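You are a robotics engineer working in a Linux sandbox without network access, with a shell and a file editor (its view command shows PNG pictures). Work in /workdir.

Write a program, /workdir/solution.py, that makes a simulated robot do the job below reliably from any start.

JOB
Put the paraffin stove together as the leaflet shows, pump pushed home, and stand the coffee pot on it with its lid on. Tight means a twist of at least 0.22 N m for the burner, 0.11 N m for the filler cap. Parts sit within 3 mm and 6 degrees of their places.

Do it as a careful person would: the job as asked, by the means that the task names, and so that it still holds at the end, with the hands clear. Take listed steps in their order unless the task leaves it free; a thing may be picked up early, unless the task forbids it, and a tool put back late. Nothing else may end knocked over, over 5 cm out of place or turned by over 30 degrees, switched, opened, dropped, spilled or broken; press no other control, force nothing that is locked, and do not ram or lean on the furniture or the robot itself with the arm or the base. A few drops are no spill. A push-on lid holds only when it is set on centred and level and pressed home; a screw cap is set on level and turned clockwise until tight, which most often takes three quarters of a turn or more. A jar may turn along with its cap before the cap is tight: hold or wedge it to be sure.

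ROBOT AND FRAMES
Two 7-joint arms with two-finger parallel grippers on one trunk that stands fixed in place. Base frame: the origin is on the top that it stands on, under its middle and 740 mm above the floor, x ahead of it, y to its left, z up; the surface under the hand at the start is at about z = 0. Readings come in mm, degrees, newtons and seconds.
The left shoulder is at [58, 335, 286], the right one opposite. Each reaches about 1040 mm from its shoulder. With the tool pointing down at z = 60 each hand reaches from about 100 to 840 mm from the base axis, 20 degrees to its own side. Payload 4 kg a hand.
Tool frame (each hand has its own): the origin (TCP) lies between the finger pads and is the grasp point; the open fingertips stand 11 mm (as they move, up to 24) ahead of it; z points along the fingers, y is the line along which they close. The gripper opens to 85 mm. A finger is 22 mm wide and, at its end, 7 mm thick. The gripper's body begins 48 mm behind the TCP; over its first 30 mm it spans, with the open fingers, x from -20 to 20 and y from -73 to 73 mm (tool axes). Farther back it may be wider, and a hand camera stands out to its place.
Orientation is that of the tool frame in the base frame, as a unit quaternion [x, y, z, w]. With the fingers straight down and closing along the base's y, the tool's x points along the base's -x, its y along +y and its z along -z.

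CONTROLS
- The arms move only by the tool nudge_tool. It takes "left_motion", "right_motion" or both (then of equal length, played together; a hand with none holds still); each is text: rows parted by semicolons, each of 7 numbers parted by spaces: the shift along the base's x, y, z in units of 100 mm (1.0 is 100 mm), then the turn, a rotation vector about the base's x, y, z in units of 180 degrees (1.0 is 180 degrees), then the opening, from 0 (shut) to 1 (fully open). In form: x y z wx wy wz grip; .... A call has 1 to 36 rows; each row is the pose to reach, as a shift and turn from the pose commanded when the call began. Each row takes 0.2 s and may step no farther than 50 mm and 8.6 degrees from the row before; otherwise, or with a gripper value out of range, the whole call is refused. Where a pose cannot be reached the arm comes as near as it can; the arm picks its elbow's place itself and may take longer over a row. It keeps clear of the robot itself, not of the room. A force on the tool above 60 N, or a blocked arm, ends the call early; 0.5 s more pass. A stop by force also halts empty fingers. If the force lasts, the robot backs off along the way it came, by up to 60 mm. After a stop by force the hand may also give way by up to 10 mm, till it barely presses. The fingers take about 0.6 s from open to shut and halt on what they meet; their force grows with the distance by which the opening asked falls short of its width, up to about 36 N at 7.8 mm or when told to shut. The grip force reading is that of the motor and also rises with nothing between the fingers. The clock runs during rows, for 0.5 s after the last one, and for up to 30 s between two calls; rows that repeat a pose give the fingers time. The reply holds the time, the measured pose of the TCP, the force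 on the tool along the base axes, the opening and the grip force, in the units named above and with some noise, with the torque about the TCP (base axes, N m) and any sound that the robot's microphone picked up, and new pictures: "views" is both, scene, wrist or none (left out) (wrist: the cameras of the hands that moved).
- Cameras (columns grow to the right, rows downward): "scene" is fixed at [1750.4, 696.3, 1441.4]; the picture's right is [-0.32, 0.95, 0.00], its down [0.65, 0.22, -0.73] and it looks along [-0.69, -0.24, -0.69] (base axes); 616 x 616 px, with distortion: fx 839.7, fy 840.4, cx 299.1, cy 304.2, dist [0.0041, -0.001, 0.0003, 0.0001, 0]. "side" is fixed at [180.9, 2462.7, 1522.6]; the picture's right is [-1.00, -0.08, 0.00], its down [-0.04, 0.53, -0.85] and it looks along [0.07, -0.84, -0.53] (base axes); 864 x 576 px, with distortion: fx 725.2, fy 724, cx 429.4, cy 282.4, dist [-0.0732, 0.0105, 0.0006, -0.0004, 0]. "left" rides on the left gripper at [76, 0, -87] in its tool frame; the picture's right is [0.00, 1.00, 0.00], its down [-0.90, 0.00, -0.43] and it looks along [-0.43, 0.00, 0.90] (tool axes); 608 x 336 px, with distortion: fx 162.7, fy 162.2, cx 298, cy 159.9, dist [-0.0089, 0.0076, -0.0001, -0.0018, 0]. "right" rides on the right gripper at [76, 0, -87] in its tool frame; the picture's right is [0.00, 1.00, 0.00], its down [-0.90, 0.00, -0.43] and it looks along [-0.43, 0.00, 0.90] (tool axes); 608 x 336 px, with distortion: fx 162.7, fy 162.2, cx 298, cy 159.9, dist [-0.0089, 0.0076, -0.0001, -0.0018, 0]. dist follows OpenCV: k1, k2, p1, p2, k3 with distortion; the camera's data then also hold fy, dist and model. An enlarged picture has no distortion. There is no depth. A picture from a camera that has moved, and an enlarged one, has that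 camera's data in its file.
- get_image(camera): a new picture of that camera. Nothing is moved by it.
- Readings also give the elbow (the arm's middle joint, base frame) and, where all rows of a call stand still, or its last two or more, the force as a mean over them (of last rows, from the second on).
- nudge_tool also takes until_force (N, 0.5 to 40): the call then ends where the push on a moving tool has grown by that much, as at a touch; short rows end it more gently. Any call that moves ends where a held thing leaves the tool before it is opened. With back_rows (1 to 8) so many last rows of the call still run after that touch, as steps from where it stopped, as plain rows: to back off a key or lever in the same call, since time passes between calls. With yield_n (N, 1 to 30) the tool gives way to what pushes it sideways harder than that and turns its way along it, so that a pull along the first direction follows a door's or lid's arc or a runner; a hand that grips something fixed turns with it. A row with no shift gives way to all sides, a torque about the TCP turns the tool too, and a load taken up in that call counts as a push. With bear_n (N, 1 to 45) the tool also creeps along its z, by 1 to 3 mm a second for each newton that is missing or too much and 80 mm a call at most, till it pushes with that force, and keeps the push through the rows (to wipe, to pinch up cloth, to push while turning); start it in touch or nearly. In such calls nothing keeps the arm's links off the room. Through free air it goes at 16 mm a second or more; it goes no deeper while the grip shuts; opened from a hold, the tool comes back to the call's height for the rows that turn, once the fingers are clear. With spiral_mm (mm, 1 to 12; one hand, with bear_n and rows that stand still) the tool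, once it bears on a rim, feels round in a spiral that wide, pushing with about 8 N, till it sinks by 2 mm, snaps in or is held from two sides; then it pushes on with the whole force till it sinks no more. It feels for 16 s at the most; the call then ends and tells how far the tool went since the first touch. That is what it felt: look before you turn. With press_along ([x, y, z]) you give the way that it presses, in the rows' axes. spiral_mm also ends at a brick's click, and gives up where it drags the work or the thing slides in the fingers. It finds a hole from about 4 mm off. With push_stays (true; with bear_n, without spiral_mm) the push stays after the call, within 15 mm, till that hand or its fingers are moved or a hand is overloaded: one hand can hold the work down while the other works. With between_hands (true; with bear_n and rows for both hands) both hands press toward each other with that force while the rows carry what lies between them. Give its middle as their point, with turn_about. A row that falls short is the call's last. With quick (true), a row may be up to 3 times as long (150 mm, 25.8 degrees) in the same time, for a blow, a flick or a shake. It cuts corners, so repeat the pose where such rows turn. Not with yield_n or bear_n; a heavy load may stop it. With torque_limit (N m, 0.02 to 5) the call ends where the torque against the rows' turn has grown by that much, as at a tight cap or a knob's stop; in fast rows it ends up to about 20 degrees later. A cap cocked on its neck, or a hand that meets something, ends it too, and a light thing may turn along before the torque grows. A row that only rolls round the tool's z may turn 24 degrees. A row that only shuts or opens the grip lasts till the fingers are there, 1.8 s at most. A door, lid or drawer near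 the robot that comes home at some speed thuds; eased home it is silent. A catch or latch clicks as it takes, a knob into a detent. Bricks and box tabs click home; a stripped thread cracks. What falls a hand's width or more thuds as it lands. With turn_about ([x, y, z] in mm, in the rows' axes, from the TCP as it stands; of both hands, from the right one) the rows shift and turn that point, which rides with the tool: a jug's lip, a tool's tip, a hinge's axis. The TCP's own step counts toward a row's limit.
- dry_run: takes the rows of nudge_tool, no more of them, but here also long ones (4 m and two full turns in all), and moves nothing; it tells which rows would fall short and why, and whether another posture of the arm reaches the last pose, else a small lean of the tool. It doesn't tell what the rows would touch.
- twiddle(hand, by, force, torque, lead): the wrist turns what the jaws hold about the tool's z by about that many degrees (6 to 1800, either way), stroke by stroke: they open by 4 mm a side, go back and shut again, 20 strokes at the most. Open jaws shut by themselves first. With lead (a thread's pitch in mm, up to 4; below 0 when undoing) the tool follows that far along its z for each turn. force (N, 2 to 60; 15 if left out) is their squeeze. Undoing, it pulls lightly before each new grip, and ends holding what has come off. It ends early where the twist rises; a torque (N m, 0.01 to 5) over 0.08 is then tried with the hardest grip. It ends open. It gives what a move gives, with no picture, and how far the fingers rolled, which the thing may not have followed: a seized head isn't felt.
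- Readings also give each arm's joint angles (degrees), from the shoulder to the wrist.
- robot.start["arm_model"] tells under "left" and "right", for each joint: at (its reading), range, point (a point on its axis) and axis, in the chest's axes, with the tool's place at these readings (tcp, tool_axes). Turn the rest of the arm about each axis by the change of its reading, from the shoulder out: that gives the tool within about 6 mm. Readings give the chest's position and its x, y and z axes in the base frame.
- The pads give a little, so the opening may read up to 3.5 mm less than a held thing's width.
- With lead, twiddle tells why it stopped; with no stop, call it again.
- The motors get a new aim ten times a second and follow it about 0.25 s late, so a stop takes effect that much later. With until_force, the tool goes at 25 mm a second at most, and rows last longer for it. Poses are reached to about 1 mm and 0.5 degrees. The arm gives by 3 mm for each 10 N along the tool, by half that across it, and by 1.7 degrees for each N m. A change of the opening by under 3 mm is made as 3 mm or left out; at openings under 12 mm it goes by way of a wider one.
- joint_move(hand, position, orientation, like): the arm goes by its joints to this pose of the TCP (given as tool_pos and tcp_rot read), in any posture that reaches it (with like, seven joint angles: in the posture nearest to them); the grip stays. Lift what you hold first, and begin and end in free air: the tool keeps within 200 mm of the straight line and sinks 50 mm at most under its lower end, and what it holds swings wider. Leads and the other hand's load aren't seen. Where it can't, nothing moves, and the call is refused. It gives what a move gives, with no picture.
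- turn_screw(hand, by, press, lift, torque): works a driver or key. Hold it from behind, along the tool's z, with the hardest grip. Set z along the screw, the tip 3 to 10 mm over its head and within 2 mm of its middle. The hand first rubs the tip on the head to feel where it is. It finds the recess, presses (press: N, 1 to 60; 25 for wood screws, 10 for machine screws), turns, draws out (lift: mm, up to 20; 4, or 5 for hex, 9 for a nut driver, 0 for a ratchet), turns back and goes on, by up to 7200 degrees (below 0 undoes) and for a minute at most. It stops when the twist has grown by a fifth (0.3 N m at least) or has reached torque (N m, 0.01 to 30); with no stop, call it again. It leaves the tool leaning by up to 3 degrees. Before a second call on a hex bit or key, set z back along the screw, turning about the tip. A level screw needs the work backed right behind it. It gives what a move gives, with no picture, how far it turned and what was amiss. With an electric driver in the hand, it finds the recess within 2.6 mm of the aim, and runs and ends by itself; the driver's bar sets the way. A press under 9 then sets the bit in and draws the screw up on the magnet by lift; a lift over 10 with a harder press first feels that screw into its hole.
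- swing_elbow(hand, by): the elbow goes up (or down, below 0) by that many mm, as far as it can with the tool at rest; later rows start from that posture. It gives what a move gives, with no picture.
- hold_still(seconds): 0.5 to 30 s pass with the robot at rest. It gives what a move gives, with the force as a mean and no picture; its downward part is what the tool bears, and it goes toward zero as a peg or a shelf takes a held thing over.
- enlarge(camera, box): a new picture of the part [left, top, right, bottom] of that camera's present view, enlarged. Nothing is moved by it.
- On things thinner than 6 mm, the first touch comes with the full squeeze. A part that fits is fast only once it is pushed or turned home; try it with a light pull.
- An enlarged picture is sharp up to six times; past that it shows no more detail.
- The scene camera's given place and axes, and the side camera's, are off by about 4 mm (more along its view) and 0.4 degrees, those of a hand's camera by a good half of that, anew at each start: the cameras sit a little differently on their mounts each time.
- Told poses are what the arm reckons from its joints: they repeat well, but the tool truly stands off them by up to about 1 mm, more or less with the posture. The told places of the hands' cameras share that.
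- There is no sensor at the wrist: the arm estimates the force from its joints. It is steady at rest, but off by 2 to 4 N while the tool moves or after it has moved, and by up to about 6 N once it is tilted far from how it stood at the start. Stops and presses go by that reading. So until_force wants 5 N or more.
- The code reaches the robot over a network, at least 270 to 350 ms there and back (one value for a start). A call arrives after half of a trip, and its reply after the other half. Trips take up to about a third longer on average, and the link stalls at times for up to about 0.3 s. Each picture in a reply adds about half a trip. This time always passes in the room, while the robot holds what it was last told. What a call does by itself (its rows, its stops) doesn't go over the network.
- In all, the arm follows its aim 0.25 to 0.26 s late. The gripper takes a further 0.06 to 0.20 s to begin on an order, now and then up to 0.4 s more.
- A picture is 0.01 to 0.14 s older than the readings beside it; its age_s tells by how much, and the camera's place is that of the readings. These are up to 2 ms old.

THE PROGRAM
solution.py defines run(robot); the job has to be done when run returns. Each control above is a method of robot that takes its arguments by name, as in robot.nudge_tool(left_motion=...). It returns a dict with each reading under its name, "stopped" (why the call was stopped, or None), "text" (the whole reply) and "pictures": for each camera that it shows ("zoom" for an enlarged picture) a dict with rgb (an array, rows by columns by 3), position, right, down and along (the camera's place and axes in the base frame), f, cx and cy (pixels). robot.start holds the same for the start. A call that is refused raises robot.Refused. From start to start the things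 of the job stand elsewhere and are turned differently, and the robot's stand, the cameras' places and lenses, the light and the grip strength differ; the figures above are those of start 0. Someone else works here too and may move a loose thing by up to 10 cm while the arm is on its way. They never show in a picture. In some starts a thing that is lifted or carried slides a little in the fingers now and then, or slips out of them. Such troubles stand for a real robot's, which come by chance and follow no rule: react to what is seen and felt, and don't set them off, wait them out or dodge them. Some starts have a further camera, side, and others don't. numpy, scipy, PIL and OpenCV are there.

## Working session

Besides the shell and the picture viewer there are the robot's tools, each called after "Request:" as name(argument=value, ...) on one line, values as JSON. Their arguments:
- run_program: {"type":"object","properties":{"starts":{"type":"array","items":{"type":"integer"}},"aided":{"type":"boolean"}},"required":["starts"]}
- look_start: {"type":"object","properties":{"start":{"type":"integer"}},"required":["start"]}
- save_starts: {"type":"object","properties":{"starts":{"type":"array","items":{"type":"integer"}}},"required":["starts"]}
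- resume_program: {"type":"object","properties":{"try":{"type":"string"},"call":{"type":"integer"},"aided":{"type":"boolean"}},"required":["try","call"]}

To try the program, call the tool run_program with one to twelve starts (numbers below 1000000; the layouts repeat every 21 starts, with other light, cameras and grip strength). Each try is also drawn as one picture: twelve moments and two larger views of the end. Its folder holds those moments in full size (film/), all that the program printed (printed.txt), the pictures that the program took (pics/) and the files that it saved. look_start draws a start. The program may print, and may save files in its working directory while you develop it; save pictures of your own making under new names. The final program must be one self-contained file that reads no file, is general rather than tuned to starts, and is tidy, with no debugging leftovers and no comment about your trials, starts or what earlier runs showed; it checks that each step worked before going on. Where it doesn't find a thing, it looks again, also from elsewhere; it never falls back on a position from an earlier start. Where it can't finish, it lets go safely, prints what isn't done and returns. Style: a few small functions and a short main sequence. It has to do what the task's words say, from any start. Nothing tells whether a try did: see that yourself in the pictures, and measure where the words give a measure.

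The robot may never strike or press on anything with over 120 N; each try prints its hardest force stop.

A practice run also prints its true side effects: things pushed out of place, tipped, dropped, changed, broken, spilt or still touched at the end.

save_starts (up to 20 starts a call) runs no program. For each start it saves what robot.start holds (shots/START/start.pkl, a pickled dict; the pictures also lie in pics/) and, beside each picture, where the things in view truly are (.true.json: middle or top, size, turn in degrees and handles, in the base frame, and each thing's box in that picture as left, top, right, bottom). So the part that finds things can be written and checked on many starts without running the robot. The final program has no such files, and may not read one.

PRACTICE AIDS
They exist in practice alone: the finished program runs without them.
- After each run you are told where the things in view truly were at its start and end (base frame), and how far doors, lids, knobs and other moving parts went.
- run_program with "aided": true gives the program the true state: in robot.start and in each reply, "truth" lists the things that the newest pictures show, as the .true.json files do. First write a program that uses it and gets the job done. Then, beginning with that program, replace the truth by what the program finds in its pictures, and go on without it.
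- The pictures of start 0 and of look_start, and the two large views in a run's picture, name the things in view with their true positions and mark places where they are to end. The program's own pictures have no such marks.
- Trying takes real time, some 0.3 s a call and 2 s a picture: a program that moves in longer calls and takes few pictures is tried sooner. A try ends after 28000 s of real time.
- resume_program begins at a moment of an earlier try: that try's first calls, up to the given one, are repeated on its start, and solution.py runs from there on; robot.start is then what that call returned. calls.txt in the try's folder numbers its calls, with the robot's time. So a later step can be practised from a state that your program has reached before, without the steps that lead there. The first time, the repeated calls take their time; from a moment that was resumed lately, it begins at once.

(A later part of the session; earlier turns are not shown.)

```bash
cd /workdir && cat dev/look.py dev/find.py
```

```text
# ---------------------------------------------------------------- keeping track of things

SEEN, FOUND, SURE = 0.28, 0.34, 0.45
STANDING, LYING, FREE = (3, 3, 0.5, 0, 0, 3), (2, 2, 1, 2, 2, 3), (3, 3, 3, 4, 4, 4)
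HELD, HELD_FLAT = (4, 1, 3, 1, 5, 1), (4, 0, 3, 0, 5, 0)


def among_things(cell, thing, views):
    """The views, with the other things as what may hide this one."""
    views = [copy(view) for view in views]
    for view in views:
        others = [t for t in cell.things if t is not thing and not t.lost and view.within(view.project(t.corners), -30).any()]
        view.blockers = view.blockers + [(t.shape, t.pose) for t in others]
    return views


def locate(cell, thing, views, guess, moves, spread, about):
    """Fits the thing to the views, from the guess and from the best of its moves, which lie about 2 mm apart.
    The moves and the spread are in the axes of the pose "about". Gives its score, or 0 if it isn't seen."""
    views = among_things(cell, thing, views)
    starts = [guess] + search(thing.shape, about @ moves @ inv(about) @ guess, views, 2, 3)
    fits = [refine(thing.shape, pose, views, spread, 3, about) for pose in starts]
    pose, score = max(fits, key=lambda fit: fit[1] + 0.02 * (fit is fits[0]))
    if thing.dropped and thing.kind in (*CAPS, "ring") and all(hand.held is not thing for hand in cell.hands):
        flipped = refine(thing.shape, pose @ thing.shape.flip, views, spread, 3, about)
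        log("   evidence", pose[2, 2].round(1), round(evidence(thing.shape, pose, views)), round(evidence(thing.shape, flipped[0], views)))  # dev
        pose, score = max((pose, score), flipped, key=lambda fit: evidence(thing.shape, fit[0], views))
    log(f"   located {thing.kind} {score:.2f} {show(pose)} moved {show(inv(thing.pose) @ pose)}", np.round([f[1] for f in fits], 2))  # dev
    keep(thing.kind, views, [(thing.shape, pose)])  # dev
    if score < SEEN:
        return 0
    thing.pose = pose
    return score


def recheck(cell, thing, views):
    """Finds a thing close to where it stood. Gives whether it is there."""
    upright = tilt(thing.pose) < 1
    turnable = not (upright and thing.shape.symmetric)
    spread = np.multiply(STANDING if upright else LYING, [1, 1, 1, 1, 1, turnable])
    guess = shift(z=thing.level - thing.pose[2, 3]) @ thing.pose
    score = locate(cell, thing, views, guess, product(grid(14, 14), turns(Z, 12 * turnable, 2)), spread, frame(thing.middle))
    thing.pose = thing.shape.grounded(thing.pose)
    return score > 0


def look_in_hand(hand, views):
    """Finds how the held thing has slid and turned between the pads; the first view is the hand's own. Gives whether it is seen."""
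    thing, tool, before = hand.held, views[0].pose @ inv(hand.camera @ hand.mount), hand.held.pose
    guess, spread = (tool @ hand.as_taken, HELD_FLAT) if thing.kind == "leg" and hand.width < 6 else (before, HELD)
    moves = product(grid(x=14, z=14), turns(Y, 24, 1.5 if thing.kind in IN_HOLDERS else 4))
    score = locate(hand.cell, thing, views, guess, moves, spread, tool)
    if score < FOUND:
        moves = product(grid(18, 4, 30), product(turns(X, 12, 4), turns(Y, 32, 4)))
        score = locate(hand.cell, thing, views, thing.pose, moves, FREE, tool)
    hand.in_hand = inv(hand.pose) @ thing.pose
    if max(apart(inv(hand.pose) @ before @ inv(hand.in_hand), np.eye(4))) > 10:
        raise Failed(f"the {thing.kind} has slid in the fingers")
    return score > 0


def calibrate(hand, lookouts):
    """Finds how the camera truly sits on the hand, from views of the tank from near and far."""
    cell, tank, views = hand.cell, hand.cell.the("tank"), []
    hand.other.park()
    for slant in (35, 35, 35, 10):
        if hand.go_see(tank.middle, 290, slant, views, [tank]):
            views.append(hand.zoom(tank.corners))
    views += [view for some in lookouts for view in some if view.mount is hand.mount and view.clear(tank.corners).any()]
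    views, fits = among_things(cell, tank, views), []
    for start in grid(4, 4, step=4):
        hand.mount[:], pose = start, tank.pose
        for reach in (5, 2):
            pose, score = refine(tank.shape, pose, views, (3, 3, 0, 0, 0, 2), reach, mount=hand.mount, play=3)
        fits.append((score, pose, hand.mount.copy()))
    score, tank.pose, hand.mount[:] = max(fits, key=lambda fit: fit[0])
    log("   fits", np.round([f[0] for f in fits], 2))  # dev
    log("   mount", show(hand.mount), "tank", show(tank.pose), round(score, 2), len(views))  # dev
    keep("cal", views[:4], [(tank.shape, tank.pose)])  # dev


def watch(hand, thing, base, point, busy=None):
    """Views of the thing from this hand and, from the side, from the other. With both, the base is found anew and
    each camera's view is brought into line with it."""
    cell, other, points = hand.cell, hand.other, np.vstack([thing.corners, point])
    if other.duty != "watching" and not other.go_see(point, 260, 55, (), [thing, base], unit(np.cross(Z, hand.pose[:3, 1])), busy):
        return [hand.zoom(points)]
    other.duty = "watching"
    pairs = [[h.zoom(points), h.zoom(base.corners)] for h in (hand, other)]
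    if not recheck(cell, base, sum(pairs, [])):
        raise base.missed()
    for pair in pairs:
        pair[0].mount = pair[1].mount = pair[0].mount.copy()
        refine(base.shape, base.pose, among_things(cell, base, pair), np.zeros(6), mount=pair[0].mount, play=0.7)
    return [pair[0] for pair in pairs]
# ---------------------------------------------------------------- finding things

Fit = namedtuple("Fit", "score pose marks lookout")
LOOKOUTS = [(-40, 0, 0, 75, 0, 105, 0), (-15, 15, 0, 45, 0, 100, 0), (5, -5, 0, 60, 0, 105, 0)]
SWINGS = (0, 35, -20, 60, 18)


def look_round(cell, swing):
    """Views of the table from high up: for each lookout the whole picture, then enlarged parts of it."""
    lookouts, ground = [], (shift(500) @ grid(580, 860, step=20))[:, :3, 3]
    for hand in cell.hands:
        hand.take_posture(hand.raised(hand.posture, 500))
        hand.set_grip(0 if hand.held else FULL)
    for hand in cell.hands:
        hand.other.park()
        for bearing, *joints in LOOKOUTS:
            posture = np.array([hand.outward * (bearing + swing), *joints])
            room = hand.clearance(posture[None], cell.obstacles(extra=hand.other.body_points()), load=True)
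            if room > 20 and hand.take_posture(posture):
                eye = (hand.pose @ hand.camera)[:3, 3]
                lookouts.append([hand.picture()] + hand.mosaic(ground[norm((ground - eye)[:, :2], axis=1) < 0.9 * eye[2]]))
    return lookouts


def placings(shape, rest, places, slack):
    """The resting pose in all turns about the vertical, with the shape's middle over each of the places."""
    count = 1 if shape.symmetric and tilt(rest) < 5 else int(4 * shape.radius / slack)
    rest = frame(apply(rest, shape.middle) * [-1, -1, 0]) @ rest
    return product(np.float32(places), np.float32([turn(Z, 360 * i / count) @ rest for i in range(count)]))


def ranked(fits, tolerance):
    """The poses of unlike fits, in the order of the votes that they get from the lookouts."""
    fits, tally = sorted(fits, key=lambda fit: fit.score), []
    while fits:
        alike = [norm(fit.marks - fits[-1].marks, axis=1).max() < tolerance for fit in fits]
        votes = {fit.lookout: max(0, fit.score - 0.25) for fit in compress(fits, alike)}
        tally.append((sum(votes.values()), fits[-1].pose))
        fits = list(compress(fits, np.logical_not(alike)))
    log("   votes", np.sort([v for v, _ in tally])[::-1][:4].round(2))  # dev
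    return [pose for votes, pose in sorted(tally, key=lambda entry: -entry[0]) if votes > 0.1]


def detect(cell, shape, rests, lookouts, near=0 * X, within=np.inf):
    """The poses in which the shape seems to lie on the table within that distance of a point, the likeliest first."""
    slack, fits = 0.8 * shape.radius ** 0.5, []
    places = cell.table @ grid(700, 440, step=slack) if cell.table is not None else shift(300) @ grid(600, 600, step=slack)
    places = places[norm(places[:, :2, 3] - near[:2], axis=1) < within]
    known = [apply(t.pose, piece) for t in cell.things if not t.lost and t.kind != "ring" for piece in t.shape.pieces]
    if cell.table is not None and shape.radius < 200:
        rim = apply(cell.table, oblong(-700, 700, -440, 440, 0))
        known += [piece for a, b in zip(rim, np.roll(rim, 1, 0)) for piece in np.linspace([a, (29 * a + b) / 30], [(a + 29 * b) / 30, b], 30)]
    for number, views in enumerate(lookouts):
        views = among_things(cell, None, views)
        for view in views:
            view.overlooked = view.overlooked + known
        for rest in rests:
            in_sight = np.any([view.clear(places[:, :3, 3] + apply(rest, shape.middle)[2] * Z) for view in views], 0)
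            spread = (slack, slack, 0, 0, 0, 8) if tilt(rest) < 5 else (slack, slack, 3, 8, 8, 8)
            for pose in search(shape, placings(shape, rest, places[in_sight], slack), views, slack, 3) if in_sight.any() else ():
                pose, score = refine(shape, exact(pose), views, spread, 1.5 * slack, frame(apply(pose, shape.middle)))
                fits.append(Fit(score, pose, apply(pose, shape.marks), number))
    DBG[:] = fits  # dev
    return ranked(fits, 12 + slack)


def close_views(cell, thing):
    """Two views of the place where the thing is thought to be; three of a dropped thing."""
    views = []
    for hand in sorted(cell.hands, key=lambda hand: (bool(hand.held), abs(norm((hand.shoulder - thing.middle)[:2]) - 450))):
        for slant in (15, 40, 40)[len(views):2 + thing.dropped]:
            hand.other.park()
            if hand.go_see(thing.middle, 190 + thing.shape.radius, slant, views, [thing]):
                views.append(hand.zoom(thing.corners, 40 if thing.dropped else 20))
    return views


def in_the_open(cell, thing, pose):
    """Whether the thing in that pose would be above the table, and mostly not under or within other things."""
    points = apply(pose, thing.shape.skin)
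    eye = points.mean(0) + 1000 * Z
    hidden = [t.shape.hides(apply(inv(t.pose), eye), apply(inv(t.pose), points)) for t in cell.things if not t.lost]
    return points[:, 2].min() > -5 and np.any(hidden, 0).mean() < 0.5


def sure(thing):
    """The score that needs no second look; a leg's straight post suits many edges."""
    return SURE + 0.12 * (thing.kind == "leg")


def sharpen(cell, thing, guess, views):
    """The score and the pose of the thing's best fit near the guess."""
    thing.pose = guess
    about = frame(thing.middle) @ turn(Z, np.degrees(np.arctan2(guess[1, 2], guess[0, 2])))
    if tilt(guess) < 1:
        moves, spread = product(grid(12, 12), turns(Z, 0 if thing.shape.symmetric else 180, 2.5)), (3, 3, 0, 0, 0, 3)
    else:
        moves, spread = product(grid(12, 12, 12), product(turns(Z, 15, 5), turns(Y, 20, 5))), FREE
    score = locate(cell, thing, views, guess, moves, spread, about)
    return score * in_the_open(cell, thing, thing.pose), thing.shape.grounded(thing.pose)


def look_closely(cell, thing, guess):
    """Checks and sharpens a guess; a dropped thing may lean on others in any way. Gives the score and the pose."""
    thing.pose, shape = guess, thing.shape
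    if not (views := close_views(cell, thing)):
        return 0, guess
    fit = sharpen(cell, thing, guess, views)
    if thing.dropped and fit[0] < sure(thing):
        seeds = product(np.array([guess, guess @ shape.flip]), SPINS[::24 if shape.symmetric else 6])
        shown = among_things(cell, thing, views)
        poses = [pose for seed in seeds if in_the_open(cell, thing, pose := home_in(shape, seed, shown))]
        if poses:
            pose = shape.grounded(max(poses, key=lambda pose: evidence(shape, pose, shown)))
            fit = max(fit, sharpen(cell, thing, pose, views), key=lambda fit: fit[0] and evidence(shape, fit[1], shown))
    return fit


def confirm(cell, thing, guesses, enough=FOUND):
    """Settles on the best of the guesses for a thing, by close looks; without any good one it stays lost."""
    best, thing.lost = (0, thing.pose), True
    for guess in guesses:
        if best[0] < sure(thing):
            best = max(best, look_closely(cell, thing, guess), key=lambda option: option[0])
    thing.pose, thing.lost = thing.rest, best[0] < enough
    if not thing.lost:
        thing.rest_at(best[1])


def find_room(cell, pictures):
    """Finds the table and the leaflet; the wall stands behind the table's edge on the leaflet's side."""
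    for cell.table in detect(cell, SHAPES["table"], [np.eye(4)], pictures)[:1]:
        for pose in detect(cell, SHAPES["leaflet"], [np.eye(4)], pictures)[:1]:
            cell.things.insert(0, Thing("leaflet's room", pose))
            back = cell.table[:3, 1] * np.sign((inv(cell.table) @ pose)[1, 3])
            cell.wall = np.r_[back[:2], back @ cell.table[:3, 3] + 450]
            log("table", show(cell.table), "leaflet", show(pose), "wall", cell.wall)  # dev
            return True
    cell.table = None
    return False


def find_things(cell, things, lookouts, anyhow, within):
    """Looks for the things within that distance of where they last were: as they were set down and, if dropped or
    with anyhow, as they may have tumbled. The big ones are placed roughly before a hand goes near."""
    def guesses(thing):
        log("detect", thing.kind)  # dev
        rests = ([] if thing.dropped else [thing.rest]) + (thing.tumbles if thing.dropped or anyhow else [])
        return detect(cell, thing.shape, rests, lookouts, thing.middle, within)[:3]

    rough = {}
    for thing in things:
        if thing.shape.radius > 100 and (poses := guesses(thing)):
            rough[thing], thing.pose, thing.lost = poses, poses[0], False
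    for hand in cell.hands if cell.the("tank") in rough else ():
        calibrate(hand, lookouts)
    for thing in things:
        confirm(cell, thing, rough.get(thing) or guesses(thing))


def find_lost(cell, within=280):
    """Looks where a thing fell, then nearby, then all over the table from other lookouts each time, until nothing is lost."""
    for thing in cell.things:
        if thing.lost and thing.dropped:
            confirm(cell, thing, [thing.pose], SURE)
    for swing in SWINGS:
        if lost := [thing for thing in cell.things if thing.lost]:
            lookouts = look_round(cell, swing if cell.wall is not None else -abs(swing) / 3)
            if cell.table is not None or find_room(cell, [views[:1] for views in lookouts]):
                find_things(cell, lost, [views[1:] for views in lookouts], swing != 0, np.inf if swing else within)
    if lost := [thing.kind for thing in cell.things if thing.lost]:
        raise Failed(f"not found: {', '.join(lost)}")


def survey(cell):
    """Finds everything on the table, the big things first."""
    cell.things = [Thing(kind) for kind in ON_THE_TABLE]
    for holder, (kind, places) in HOLDERS.items():
        cell.the(holder).shape = SHAPES[holder].joined(SHAPES[kind], *places)
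    find_lost(cell, np.inf)
    for holder, (kind, places) in HOLDERS.items():
        cell.the(holder).shape = SHAPES[holder]
        cell.things += [Thing(kind, cell.the(holder).pose @ place) for place in places]
DBG = []  # dev
```

```bash
cd /workdir && cat dev/plan.py dev/manip.py dev/main.py
```

```text
# ---------------------------------------------------------------- choosing grasps

Grasp = namedtuple("Grasp", "pose width cost")
# What a hand does with a part, and how bad that is for each grasp: it fits it, sets it on a spot, or hands it over to another plan.
Plan = namedtuple("Plan", "cost hand spot after", defaults=(None, None))
LEANS = (0, -12, 12, -24, 24, -36, 36, -48, 48)
HOVER, NEAR, GAPE = 70, 42, 14
MEETINGS = product(shift(420, 0, 330) @ grid(y=80, step=80), product(product(SPINS, turns(Y, 75, 15)), SPINS @ turn(Y, 90)))


def pinches(width, places, leans=LEANS, depth=9, floor=-np.inf):
    """Grasps from above each place and closing along its y, leaned about that line. The fingers reach depth
    past the place, less where they would come below the floor."""
    grasps = []
    for place in places:
        for lean in leans:
            c, s = np.cos(np.radians(lean)), abs(np.sin(np.radians(lean)))
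            rise = max(0, floor - (place[2, 3] - depth * c - 11 * s))
            grasps.append(Grasp(shift(z=rise) @ place @ turn(Y, lean) @ DOWN @ shift(z=depth - fingertip(width)), width, (lean / 25) ** 2))
    return grasps


def both_ways(*places):
    return [place @ turn(Z, angle) for place in places for angle in (0, 180)]


def socket_holds(*sockets):
    """Grasps that hold the tank by a leg's socket, leaned away from it."""
    places = [socket @ shift(6, 0, 48) for socket in sockets]
    return [g._replace(pose=g.pose @ turn(Z, angle), cost=g.cost / 4) for g in pinches(10.6, places, range(0, 61, 12)) for angle in (0, 180)]


def pot_grasps():
    """By the rim, and from the side by the handle."""
    rim = [turn(Z, angle) @ shift(43, 0, 82) @ turn(Y, -20) @ turn(Z, 90) for angle in (60, 90, 120, 150, 210, 240, 270, 300)]
    handle = [shift(90.3, 0, 57) @ turn(Y, -14.4) @ turn(Z, angle) for angle in range(-90, 91, 15)]
    sideways = [g._replace(pose=g.pose @ turn(Z, angle), cost=6) for g in pinches(10.2, handle, (66, 78)) for angle in (0, 180)]
    return pinches(4, both_ways(*rim), depth=25) + sideways


def dearer(grasps, extra, pose=np.eye(4)):
    """The grasps as a second choice, moved by that pose."""
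    return [Grasp(pose @ g.pose, g.width, g.cost + extra) for g in grasps]


def leg_grasps():
    """By the knee, best with the camera on the outside, where it sees the foot; a fallen one by its arm or its post."""
    knee, post = shift(-3, 0, 150), [shift(z=z) for z in (35, 75, 115)]
    across = pinches(9.6, both_ways(turn(Z, 90)), range(-36, 37, 18), floor=-1)
    grasps = dearer(pinches(4, [knee]), 3) + pinches(4, [knee @ turn(Z, 180)])
    grasps += dearer(pinches(4, both_ways(shift(-17, 0, 151)), (-60, -48, 48, 60)), 8)
    for place in post:
        grasps += dearer(across, 12, place @ turn(X, 90)) + dearer(across, 12, place @ turn(X, -90))
        grasps += dearer(pinches(4, both_ways(np.eye(4)), range(-36, 37, 18), 5, -3.5), 12, place @ turn(Y, 90))
        grasps += dearer(pinches(4, both_ways(np.eye(4)), range(-36, 37, 18), 5, -3.5), 12, place @ turn(Y, -90))
    return grasps


def either_end(kind, grasps):
    """The grasps, and the like of them for the thing upside down."""
    return grasps + dearer(grasps, 3, SHAPES[kind].flip)


def cap_grasps(kind, height, floor):
    """From above or below; one that lies on its side is taken by its lower half, or at a slant that also suits it upright."""
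    shape, width = SHAPES[kind], CAPS[kind]
    slanting = pinches(width, [frame(shape.middle)], (-60, -48, -36, 36, 48, 60), min(9, 0.6 * width - 11), 1.5)
    sideways = pinches(width, [shift(z=-1)], (-90, 90), 6) + pinches(width, [shift(z=1)], (-110, 110), 6)
    return either_end(kind, pinches(width, [shift(z=height)], floor=floor)) + dearer(slanting, 3) + [g._replace(cost=6) for g in sideways]


GRASPS = {
    "tank": pinches(17.8, shift(z=88) @ SPINS, LEANS[:5], floor=79),
    "pump": pinches(19.6, both_ways(shift(z=87) @ turn(Y, -90)), depth=7) + dearer(pinches(13.8, both_ways(shift(z=59) @ turn(Y, -90)), depth=5), 9),
    "filler cap": cap_grasps("filler cap", 12, 3),
    "spirit cup": cap_grasps("spirit cup", 10, 2),
    "burner": pinches(47, [shift(z=43)], LEANS + (-60, 60, -72, 72)) + dearer(pinches(20.6, [shift(z=4)], (-110, -90, -70, 70, 90, 110), 6), 0),
    "small cap": cap_grasps("small cap", 20, 9),
    "large cap": cap_grasps("large cap", 21, 10),
    "leg": leg_grasps(),
    "ring": either_end("ring", pinches(46, both_ways(shift(57) @ turn(Z, 90) @ shift(z=10)), floor=1.5)),
    "pot": pot_grasps(),
    "lid": pinches(22, [shift(z=35)], floor=25) + dearer(pinches(76, [np.eye(4)], floor=-8), 3, turn(X, 180)),
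}


def reaching(tools):
    """The poses that a hand passes as it comes to a grasp along its fingers."""
    return [tools @ shift(z=-back) for back in (HOVER, NEAR, 20, 8, 0)]


def lifting(tools):
    return reaching(tools) + [shift(z=25) @ tools, shift(z=60) @ tools]


def way_costs(hand, way, obstacles, opening):
    """How bad each of several ways is; way[k][i] is the k-th pose of the i-th of them."""
    stages = np.array([hand.inverse(poses) for poses in way])
    cost = np.max([hand.strain(postures) for postures in stages], 0) + (tilt(way[0]) / 45) ** 2
    cost[(np.ptp(stages, axis=0) > [50, 50, 50, 50, 50, 50, 150]).any(1) | (way[0][:, 2, 2] > -0.15)] = np.inf
    gap = np.where(np.isfinite(cost), 40.0, 0)
    for postures in stages[::-1]:
        if (ok := gap > 0.5).any():
            gap[ok] = np.minimum(gap[ok], hand.clearance(postures[ok], obstacles, opening))
    return np.where(gap > 0.5, cost + 6 / (1 + np.abs(gap)), np.inf)


def grasp_costs(hand, thing, pose, grasps, way, obstacles):
    """For each grasp on the thing in that pose: how bad it is along the way, and the best pose for the tool."""
    tools = product(thing.variants(pose), np.array([grasp.pose for grasp in grasps]))
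    cost, widths = np.zeros(len(tools)), np.resize([grasp.width for grasp in grasps], len(tools))
    for width in set(widths):
        cost[widths == width] = way_costs(hand, way(tools[widths == width]), obstacles, min(FULL, width + GAPE))
    cost = cost.reshape(-1, len(grasps)) + [grasp.cost for grasp in grasps]
    return cost.min(0), tools[cost.argmin(0) * len(grasps) + np.arange(len(grasps))]


def seat_costs(hand, thing, step, grasps):
    """For each grasp: how bad it is for the step, the tool's pose at the seat, and the other hand's grasp on the tank."""
    cell, base = hand.cell, hand.cell.the(step.base)
    goal, holds = base.pose @ step.seat, [(0, None)]

    def way(tools):
        poses = reaching(tools) + [frame(step.entry * part * goal[:3, 2]) @ tools for part in (0.5, 1)] + [hover(step, goal) @ tools]
        return poses + [tools @ turn(Z, angle) for angle in (40, 80, 120) if step.torque]

    if step.holds:
        cost, tools = grasp_costs(hand.other, base, base.pose, step.holds, reaching, cell.obstacles(thing))
        if step.torque:
            above = cKDTree(ball_points(chain(apply(goal, 150 * Z), apply(goal, 400 * Z), 75, 6)))
            cost += (40 - hand.other.clearance(hand.other.inverse(tools), above, GAPE)) / 10
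        holds = [(cost[i], step.holds[i]) for i in np.argsort(cost)[:6] if np.isfinite(cost[i])]
    best = [(np.inf, None, None)] * len(grasps)
    for hold_cost, hold in holds:
        holder = hold and hand.other.body_points(base.pose @ hold.pose, base.pose @ hold.pose @ shift(z=-HOVER))
        cost, tools = grasp_costs(hand, thing, goal, grasps, way, cell.obstacles(thing, extra=holder))
        if step.torque:
            cost[tilt(tools) > 5 + 30 * (hand.held is thing)] = np.inf
        best = [min(old, (c + hold_cost, tool, hold), key=lambda option: option[0]) for old, c, tool in zip(best, cost, tools)]
    return best


def hover(step, goal, height=32):
    """The shift from a seat to where the part waits before it."""
    return frame((step.entry + 7) * goal[:3, 2] + height * Z)


def free_spots(cell, thing, number):
    """Poses in which the thing could be put on the table, clear of the others and among them."""
    hull = ConvexHull([t.middle[:2] for t in cell.things] + [hand.shoulder[:2] for hand in cell.hands])
    places = shift(380) @ grid(260, 420, step=20)
    places = places[(places[:, :2, 3] @ hull.equations[:, :2].T + hull.equations[:, 2]).max(1) < 0]
    rest = frame(apply(thing.next_rest, thing.shape.middle) * [-1, -1, 0] * (tilt(thing.next_rest) > 5)) @ thing.next_rest
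    poses = product(places, (SPINS[:1] if thing.shape.symmetric and tilt(rest) < 5 else SPINS[::3]) @ rest)
    skin = thinned(thing.shape.skin, 15)
    room = cell.obstacles(thing).query(skin @ poses[:, :3, :3].transpose(0, 2, 1) + poses[:, None, :3, 3], distance_upper_bound=70)[0].min(1)
    order = np.argsort(norm(poses[:, :2, 3] - [380, 0], axis=1) / 12 - np.minimum(room, 60))
    poses = poses[order][room[order] > 15]
    return poses[np.sort(np.unique(np.c_[poses[:, :2, 3] // 100, poses[:, :2, 0].round(2)], axis=0, return_index=True)[1])][:number]


def grasp_now(hand):
    return [Grasp(inv(hand.in_hand), hand.width, 0)]


def pick_costs(cell, thing, pose):
    return {hand: grasp_costs(hand, thing, pose, GRASPS[thing.kind], lifting, cell.obstacles(thing)) for hand in cell.hands}


def fit_costs(cell, thing, step, grasps):
    return {hand: np.array([option[0] for option in seat_costs(hand, thing, step, grasps)]) for hand in cell.hands}


def all_round(thing):
    """The thing's grasps, for a round thing from four sides."""
    return [g for spin in SPINS[::6 if thing.shape.symmetric else 24] for g in dearer(GRASPS[thing.kind], 0, spin)]


def sharing_costs(held, grasps):
    """For each of the grasps: how bad it is while the other hand holds the thing as well."""
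    def room(grasp):
        stages = [(grasp.width, 0)] + [(min(FULL, grasp.width + GAPE), back) for back in (0, 15, 40)]
        spheres = np.vstack([hand_spheres(opening) - [0, 0, back, 0] for opening, back in stages])
        return np.c_[apply(grasp.pose, spheres[:, :3]), spheres[:, 3]]

    holder, spheres = cKDTree(ball_points(room(held))), np.array([room(grasp) for grasp in grasps])
    gap = (holder.query(spheres[..., :3], distance_upper_bound=80)[0] - spheres[..., 3] * np.where(spheres[..., 3] > 15, 1.3, 1)).min(1)
    return np.where(gap > 0.5, 25 + 10 / (1 + np.abs(gap)), np.inf)


def meeting(taker, costs):
    """How this hand best takes the thing from the other, given what each grasp costs later on, and where in the air."""
    giver, thing, options = taker.other, taker.other.held, []
    grasps, obstacles = all_round(thing), taker.cell.obstacles()
    costs = sharing_costs(*grasp_now(giver), grasps) + np.resize(costs, len(grasps))
    poses = MEETINGS @ frame(-thing.shape.middle)

    def offering(hand, grasp):
        far, near = (hand.inverse(tools) for tools in reaching(poses @ grasp.pose)[::4])
        cost = hand.strain(far) + hand.strain(near) + np.abs(far - near).max(1) / 10 + beyond(hand.outward * (poses @ grasp.pose)[:, 1, 2], -0.5, 0.2)
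        cost[np.isfinite(cost)] += 40 - hand.clearance(near[np.isfinite(cost)], obstacles)
        return cost

    offered = offering(giver, *grasp_now(giver))
    for i in np.argsort(costs)[:8]:
        cost = costs[i] + offered + offering(taker, grasps[i])
        options.append((cost.min(), grasps[i], poses[cost.argmin()]))
    cost, grasp, pose = min(options, key=lambda option: option[0])
    log("meeting", round(cost, 1), round(costs.min(), 1), show(pose))  # dev
    if not np.isfinite(cost):
        raise Failed(f"the {thing.kind} can't be handed over")
    return grasp, pose


def best_plan(thing, first, plans):
    """The best of the plans, with the grasp for it and the tool's pose."""
    plan = min(plans, key=lambda plan: (first[plan.hand][0] + plan.cost).min())
    cost = first[plan.hand][0] + plan.cost
    log("plan", thing.kind, plan.hand.side, round(cost.min(), 1), "grasp", cost.argmin(), "first", round(first[plan.hand][0][cost.argmin()], 1), "over" if plan.after else None if plan.spot is None else show(plan.spot))  # dev
    if not np.isfinite(cost.min()):
        thing.lost = True
        raise Failed(f"neither hand can take the {thing.kind} to its place")
    return plan, GRASPS[thing.kind][cost.argmin()], first[plan.hand][1][cost.argmin()]


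def choose(cell, thing, step):
    """How to take the thing for the step: straight there if that is handy, else by way of the table or of the other hand."""
    grasps = GRASPS[thing.kind]
    first, last = pick_costs(cell, thing, thing.pose), fit_costs(cell, thing, step, grasps)
    plans = [Plan(last[hand], hand) for hand in cell.hands]

    def worse_than(limit):
        return min((first[plan.hand][0] + plan.cost).min() for plan in plans) > limit

    for spot in free_spots(cell, thing, 16) if worse_than(40 if thing.kind in IN_HOLDERS else 8) else ():
        there = pick_costs(cell, thing, spot)
        onward = min((there[hand][0] + last[hand]).min() for hand in cell.hands)
        plans += [Plan(there[hand][0] + onward + 3, hand, spot) for hand in cell.hands]
    if worse_than(45):
        sharing = np.array([sharing_costs(held, all_round(thing)).reshape(-1, len(grasps)).min(0) for held in grasps])
        for _ in range(2):
            plans += [Plan((sharing + plan.cost).min(1), plan.hand.other, after=plan) for plan in plans]
    return best_plan(thing, first, plans)


def trouble(cell, steps, limit=np.inf):
    """How awkward the steps that leave little choice of grasp are with the tank where it stands, counted up to the limit."""
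    total, legs = 0, (thing for thing in cell.things if thing.kind == "leg")
    for step in steps:
        if (step.holds or step.kind == "leg") and total < limit:
            thing = cell.the(step.kind) if step.holds else next(legs)
            last = fit_costs(cell, thing, step, GRASPS[step.kind][:1 if step.torque else None])
            first = None if step.torque else pick_costs(cell, thing, thing.pose)
            cost = min(100, *((last[hand] + (first[hand][0] if first else 0)).min() for hand in cell.hands))
            total += cost if step.holds else max(0, cost - 8)
    return total


def choose_stand(cell, steps):
    """How to take the tank to a spot that is much handier for the steps, or None."""
    tank, plans, limit = cell.the("tank"), [], trouble(cell, steps) - 4
    log("trouble", round(limit + 4, 1))  # dev
    if limit < 8:
        return None
    here, first = tank.pose, pick_costs(cell, tank, tank.pose)
    for spot in free_spots(cell, tank, 48):
        tank.pose = spot
        onward, there = trouble(cell, steps, limit), pick_costs(cell, tank, spot)
        for hand in cell.hands:
            if (cost := (first[hand][0] + there[hand][0]).min() + onward) < limit:
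                plans, limit = [Plan(there[hand][0], hand, spot)], cost
    tank.pose = here
    return best_plan(tank, first, plans) if plans else None
# ---------------------------------------------------------------- taking and placing

def close_on(hand, thing, tool, grasp):
    """From close by, goes on to the grasp and shuts the fingers."""
    hand.settle(tool @ shift(z=-NEAR))
    hand.move(tool, 5, until_force=12)
    arrived = apart(hand.pose, tool)[0] < 3
    if arrived:
        hand.set_grip(0)
    if not arrived or abs(hand.opening - grasp.width) > max(1.2, min(3, grasp.width / 3)):
        let_go(hand, grasp.width)
        thing.lost = hand.other.held is not thing
        raise hand.snagged(tool, f"missed the {thing.kind}")


def pick(hand, thing, grasp, tool, lift):
    """Takes the thing, keeping it in view as the hand comes near, and lifts it."""
    thing.pose = tool @ inv(grasp.pose)
    hand.other.park()
    hand.set_grip(FULL)
    hand.travel(tool @ shift(z=-HOVER))
    for _ in range(4):
        if not recheck(hand.cell, thing, [hand.zoom(thing.corners, 18)]):
            raise thing.missed()
        near = thing.pose @ grasp.pose @ shift(z=-NEAR)
        if apart(tool, near)[1] > 30:
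            thing.rest_at(thing.pose)
            raise Failed(f"the {thing.kind} lies the other way round")
        if apart(hand.pose, near)[0] < 2.5:
            break
        hand.set_grip(min(FULL, grasp.width + GAPE))
        hand.settle(near)
    close_on(hand, thing, thing.pose @ grasp.pose, grasp)
    hand.hold(thing, grasp)
    hand.settle(shift(z=lift) @ hand.aim, 10)


def let_go(hand, width=None):
    hand.held = None
    hand.set_grip(min(FULL, (width or hand.opening) + GAPE))
    hand.move(hand.aim @ shift(z=-HOVER), 15)


def hand_over(taker, costs):
    """Takes what the other hand holds, by a grasp that costs little later on."""
    giver, thing = taker.other, taker.other.held
    grasp, pose = meeting(taker, costs)
    taker.park()
    giver.travel(pose @ inv(giver.in_hand))
    taker.set_grip(min(FULL, grasp.width + GAPE))
    taker.travel(thing.pose @ grasp.pose @ shift(z=-HOVER))
    look_in_hand(giver, [hand.zoom(thing.corners, 15) for hand in (giver, taker)])
    close_on(taker, thing, thing.pose @ grasp.pose, grasp)
    taker.hold(thing, grasp)
    let_go(giver)


def tool_for(hand, spot):
    """The tool's pose with the held thing on that spot, or None where the hand can't put it there."""
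    (cost,), (tool,) = grasp_costs(hand, hand.held, shift(z=3) @ spot, grasp_now(hand), lifting, hand.cell.obstacles())
    return shift(z=-3) @ tool if np.isfinite(cost) else None


def set_down(hand, spot):
    """Puts the held thing on the table."""
    thing, tool = hand.held, tool_for(hand, spot)
    if tool is None:
        raise Failed(f"the {thing.kind} can't be put down as planned")
    spot = tool @ hand.in_hand
    hand.travel(shift(z=60) @ tool)
    hand.settle(shift(z=35) @ tool)
    look_in_hand(hand, [hand.zoom(thing.corners, 15)])
    hand.settle(shift(z=30) @ spot @ inv(hand.in_hand))
    hand.move(shift(z=-3) @ spot @ inv(hand.in_hand), 2, until_force=6)
    let_go(hand)
    thing.rest_at(spot)


def put_aside(hand):
    """Sets the held thing back, or down wherever there is room for it."""
    hand.other.park()
    for spot in (hand.held.rest, *free_spots(hand.cell, hand.held, 40)):
        if tool_for(hand, spot) is not None:
            return set_down(hand, spot)
    raise Failed(f"there is no room to put the {hand.held.kind} down")


def started(cell, step):
    """Whether a part that is pushed or screwed in is some way in already, so that it must not be lifted."""
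    off = inv(cell.the(step.base).pose @ step.seat) @ cell.the(step.kind).pose
    return bool(step.holds) and norm(off[:2, 3]) < 5 and abs(off[2, 3]) < min(20, step.entry - 6) and tilt(off) < 8


def back_off(cell, step):
    """Takes the hands clear after something went wrong; a held part stays in its hand."""
    goal = cell.the(step.base).pose @ step.seat
    for hand in sorted(cell.hands, key=lambda hand: not hand.held):
        hand.aim = hand.pose
        if hand.duty in ("parked", "watching") or hand.pose[2, 3] > 300:
            continue
        with suppress(Failed):
            if hand.held and not started(cell, step):
                near = norm((hand.held.pose - goal)[:3, 3]) < step.entry + 20
                hand.move(frame((step.entry + 20) * goal[:3, 2] if near else 30 * Z) @ hand.pose, 5)
            else:
                let_go(hand, hand.width if hand.held else hand.opening)


def look_before_seat(hand, step, goal, busy=None):
    """Finds the held part and its base anew; a part that can't be made out is put down, to be taken afresh."""
    if not look_in_hand(hand, watch(hand, hand.held, hand.cell.the(step.base), apply(goal, step.entry * Z), busy)):
        put_aside(hand)
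        raise Failed(f"the {step.kind} could not be made out in the fingers")


def bring(hand, step, seat):
    """Carries the held part to just before its seat."""
    goal = hand.cell.the(step.base).pose @ seat
    tool = goal @ inv(hand.in_hand)
    hand.other.park()
    hand.travel(hover(step, goal) @ tool)
    busy = hand.body_points(hand.pose, tool, tool @ shift(z=-HOVER))
    look_before_seat(hand, step, goal, busy)


def line_up(hand, step, seat):
    """Moves the part before its seat, and looks, until it is in line with it. Gives the tool's pose at the seat."""
    base = hand.cell.the(step.base)
    for _ in range(4):
        goal = base.pose @ seat
        tool = goal @ inv(hand.in_hand)
        hand.settle(hover(step, goal, 0) @ tool)
        look_before_seat(hand, step, goal)
        distance, angle = apart(tool, base.pose @ seat @ inv(hand.in_hand))
        if distance < 2.5 and angle < 1.5:
            break
    return base.pose @ seat @ inv(hand.in_hand)


def steady(hand, base, hold):
    """Takes hold of the tank."""
    tool = base.pose @ hold.pose
    hand.set_grip(hold.width + GAPE)
    hand.travel(tool @ shift(z=-HOVER))
    close_on(hand, base, tool, hold)
    hand.duty = "holding"


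def shortfall(hand, tool, way):
    return (hand.pose[:3, 3] - tool[:3, 3]) @ way


def lower(hand, step, tool, way):
    """Sets the part on its seat; where it meets an edge, it is tried a little to each side. Gives the tool's pose at the seat."""
    for aside in (0 * X, *2 * SPINS[::4, :3, 0]):
        aim = frame(aside) @ tool
        hand.settle(frame((step.entry + 3) * way) @ aim)
        hand.move(frame(-step.past * way) @ aim, 2, until_force=9)
        log("   lowered", round(shortfall(hand, aim, way), 2))  # dev
        if shortfall(hand, aim, way) <= step.slack:
            return aim
        hand.move(frame((step.entry + 3) * way) @ aim, 5)
    raise Failed(f"the {step.kind} didn't go in")


def insert(hand, step, tool, way):
    """Puts the pump's leather into the tube. Gives the tool's pose at the seat."""
    hand.settle(frame((step.entry + 3) * way) @ tool)
    hand.move(frame((step.entry - 20) * way) @ tool, 3, until_force=9)
    return tool


def push_home(hand, step, tool, way):
    """Pushes the pump in, step by step, until the hands have come as close together as it takes."""
    holder = hand.other.pose
    hand.move(frame(12 * way) @ tool, 3, until_force=20)
    if shortfall(hand, tool, way) > 25:
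        raise Failed("the pump didn't go in")
    for _ in range(20):
        short = shortfall(hand, tool, way) - shortfall(hand.other, holder, way)
        force = hand.read("contact_force") @ way
        log("   push", round(short, 1), round(force, 1))  # dev
        if force > 48 or (short < 1 and force > 12):
            break
        hand.move(frame(-3 * way) @ hand.aim, 2)
    hand.move(frame(max(0, force) / 1.4 * way) @ hand.aim, 3)


def screw(hand, step, tool, way):
    """Starts the thread with the part as it is held, then takes it squarely and turns it until it is tight."""
    thing, width = hand.held, hand.width
    axis, start = frame((tool @ hand.in_hand)[:3, 3]), hand.aim
    if shortfall(hand, tool, way) > 2.5:
        hand.play([shift(z=-0.2 * i) @ axis @ turn(Z, -8 * i) @ inv(axis) @ start for i in range(1, 12)], torque_limit=0.6)
    square = thing.variants(tool @ hand.in_hand) @ GRASPS[thing.kind][0].pose
    square = min(square, key=lambda pose: apart(pose, tool)[1])
    height, hand.held, tight = max(0, shortfall(hand, tool, way)), None, 0
    hand.set_grip(width + 12)
    for _ in range(30):
        hand.settle(shift(z=height) @ square)
        stopped = hand.command("twiddle", hand=hand.side, by=120, lead=1.5, torque=step.torque, force=20)
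        log("   twiddled", round(height, 2), hand.posture[6].round(), stopped)  # dev
        hand.grip = width + 12
        height, tight = max(0, height - 0.5), tight + 1 if stopped else 0
        if tight == 2:
            break
    else:
        raise Failed(f"the {thing.kind} doesn't come tight")
    hand.aim = hand.pose


def lean_in(hand, step, tool, way):
    """Leans a leg inward as far as its socket lets it, so that it won't give under the ring and the pot."""
    pivot = tool @ hand.in_hand @ shift(z=step.entry / 2)
    hand.move(pivot @ turn(Y, -1.4) @ inv(pivot) @ tool)


def inspect(hand, thing, step):
    """Checks that the part sits in its place."""
    cell, base = hand.cell, hand.cell.the(step.base)
    views = watch(hand, thing, base, apply(base.pose @ step.seat, step.entry * Z))
    goal = base.pose @ step.seat
    moves = grid(6, 6, 14) if step.kind != "pump" else grid(14, 14, 4)
    thing.lost = not locate(cell, thing, views, goal, moves, FREE, frame(apply(goal, thing.shape.middle)))
    off = inv(goal) @ thing.pose
    distance = norm(apply(off, thing.shape.middle) - thing.shape.middle)
    angle = np.degrees(np.arccos(min(1, off[2, 2]))) if thing.shape.symmetric else apart(off, np.eye(4))[1]
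    log(f"== {thing.kind} off {distance:.1f} mm {angle:.1f} deg", show(off))  # dev
    thing.level, thing.dropped = thing.pose[2, 3], thing.dropped or thing.lost
    if thing.lost or distance > 2.5 or angle > 5:
        raise Failed(f"the {thing.kind} doesn't sit in its place")


def install(hand, step):
    """Fits the part that the hand holds."""
    cell, thing, base = hand.cell, hand.held, hand.cell.the(step.base)
    (_, tool, hold), = seat_costs(hand, thing, step, grasp_now(hand))
    seat = inv(base.pose) @ tool @ hand.in_hand
    if not started(cell, step):
        bring(hand, step, seat)
        tool = step.enter(hand, step, line_up(hand, step, seat), (base.pose @ seat)[:3, 2])
    if hold:
        steady(hand.other, base, hold)
    if step.finish:
        step.finish(hand, step, tool, (base.pose @ seat)[:3, 2])
    let_go(hand, hand.width)
    thing.pose = base.pose @ seat
    if hold:
        let_go(hand.other)
    inspect(hand, thing, step)
    if step.kind == "pot":
        thing.rest_at(frame(thing.pose[:3, 3], (base.pose @ step.seat)[:3, :3]))
    else:
        base.shape = base.shape.joined(thing.shape, inv(base.pose) @ thing.pose if step.kind in ("leg", "ring") else step.seat)
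        cell.things.remove(thing)
# ---------------------------------------------------------------- the job

# A part goes to its seat on its base along the seat's z, of which the last "entry" mm lie in or on the base.
# It may stop "slack" mm short when it is first set on.
Step = namedtuple("Step", "kind base seat entry slack past enter finish holds torque", defaults=(2, 2, lower, None, (), 0))
STEPS = [
    Step("pump", "tank", TUBE @ shift(z=27), 67, enter=insert, finish=push_home, holds=socket_holds(SOCKETS[1])),
    Step("filler cap", "tank", FILLER_STUD @ shift(z=78), 10, 7.5, finish=screw, holds=socket_holds(*SOCKETS), torque=0.2),
    Step("spirit cup", "tank", shift(z=90), 14),
    Step("burner", "tank", shift(z=93), 11, 8, finish=screw, holds=socket_holds(*SOCKETS), torque=0.35),
    Step("small cap", "tank", shift(z=137), 14, 6, past=8),
    Step("large cap", "tank", shift(z=137), 22, 6, past=8),
    *(Step("leg", "tank", socket @ shift(z=20), 38, 4, past=6, finish=lean_in) for socket in SOCKETS),
    Step("ring", "tank", shift(z=176), 9, 4, past=0.5),
    Step("pot", "tank", shift(z=186), 3, 3, past=0.5),
    Step("lid", "pot", shift(z=81), 11, 3, past=1.5),
]
TRIES = 8


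def carry_out(thing, plan, grasp, tool, lift=60):
    pick(plan.hand, thing, grasp, tool, lift)
    while plan.after:
        plan = plan.after
        hand_over(plan.hand, plan.cost)
    if plan.spot is not None:
        set_down(plan.hand, plan.spot)


def fetch(cell, thing, step):
    """Gets the part into a hand that can fit it. Gives that hand."""
    for _ in range(6):
        for hand in cell.hands:
            if hand.held is thing:
                if np.isfinite(fit_costs(cell, thing, step, grasp_now(hand))[hand][0]):
                    return hand
                put_aside(hand)
        carry_out(thing, *choose(cell, thing, step), lift=0 if started(cell, step) else 60)
    raise Failed(f"the {thing.kind} can't be got hold of in the right way")


def make_room(cell, step):
    """Moves the tank where both hands can't work well on it as it stands."""
    for hand in cell.hands:
        if hand.held:
            put_aside(hand)
    if choice := choose_stand(cell, STEPS):
        carry_out(cell.the("tank"), *choice)


def assemble(cell, step):
    log("######", step.kind)  # dev
    install(fetch(cell, cell.the(step.kind), step), step)


def persist(cell, action, step):
    """Tries the action until it works; after each failure the hands draw back and whatever is missing is looked for."""
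    for _ in range(TRIES):
        find_lost(cell)
        try:
            return action(cell, step)
        except Failed as trouble:
            print(f"Trying again: {trouble}.")
            log("!!!! FAILED", trouble)  # dev
            back_off(cell, step)
    raise Failed(f"the {step.kind} could not be fitted")


def clear_hands(cell):
    for hand in cell.hands:
        with suppress(Failed):
            if hand.held:
                put_aside(hand)
            hand.park()


def run(robot):
    robot = begin(robot)  # dev
    cell, steps = Cell(robot), list(STEPS)
    try:
        survey(cell)
        persist(cell, make_room, steps[0])
        while steps:
            persist(cell, assemble, steps[0])
            steps.pop(0)
        print("The stove is put together and the pot stands on it with its lid on.")
    except Failed as trouble:
        print(f"Stopped: {trouble}. Not fitted: {', '.join(step.kind for step in steps)}.")
    clear_hands(cell)
    log("cpu", round(time.process_time() - robot.t0))  # dev
```

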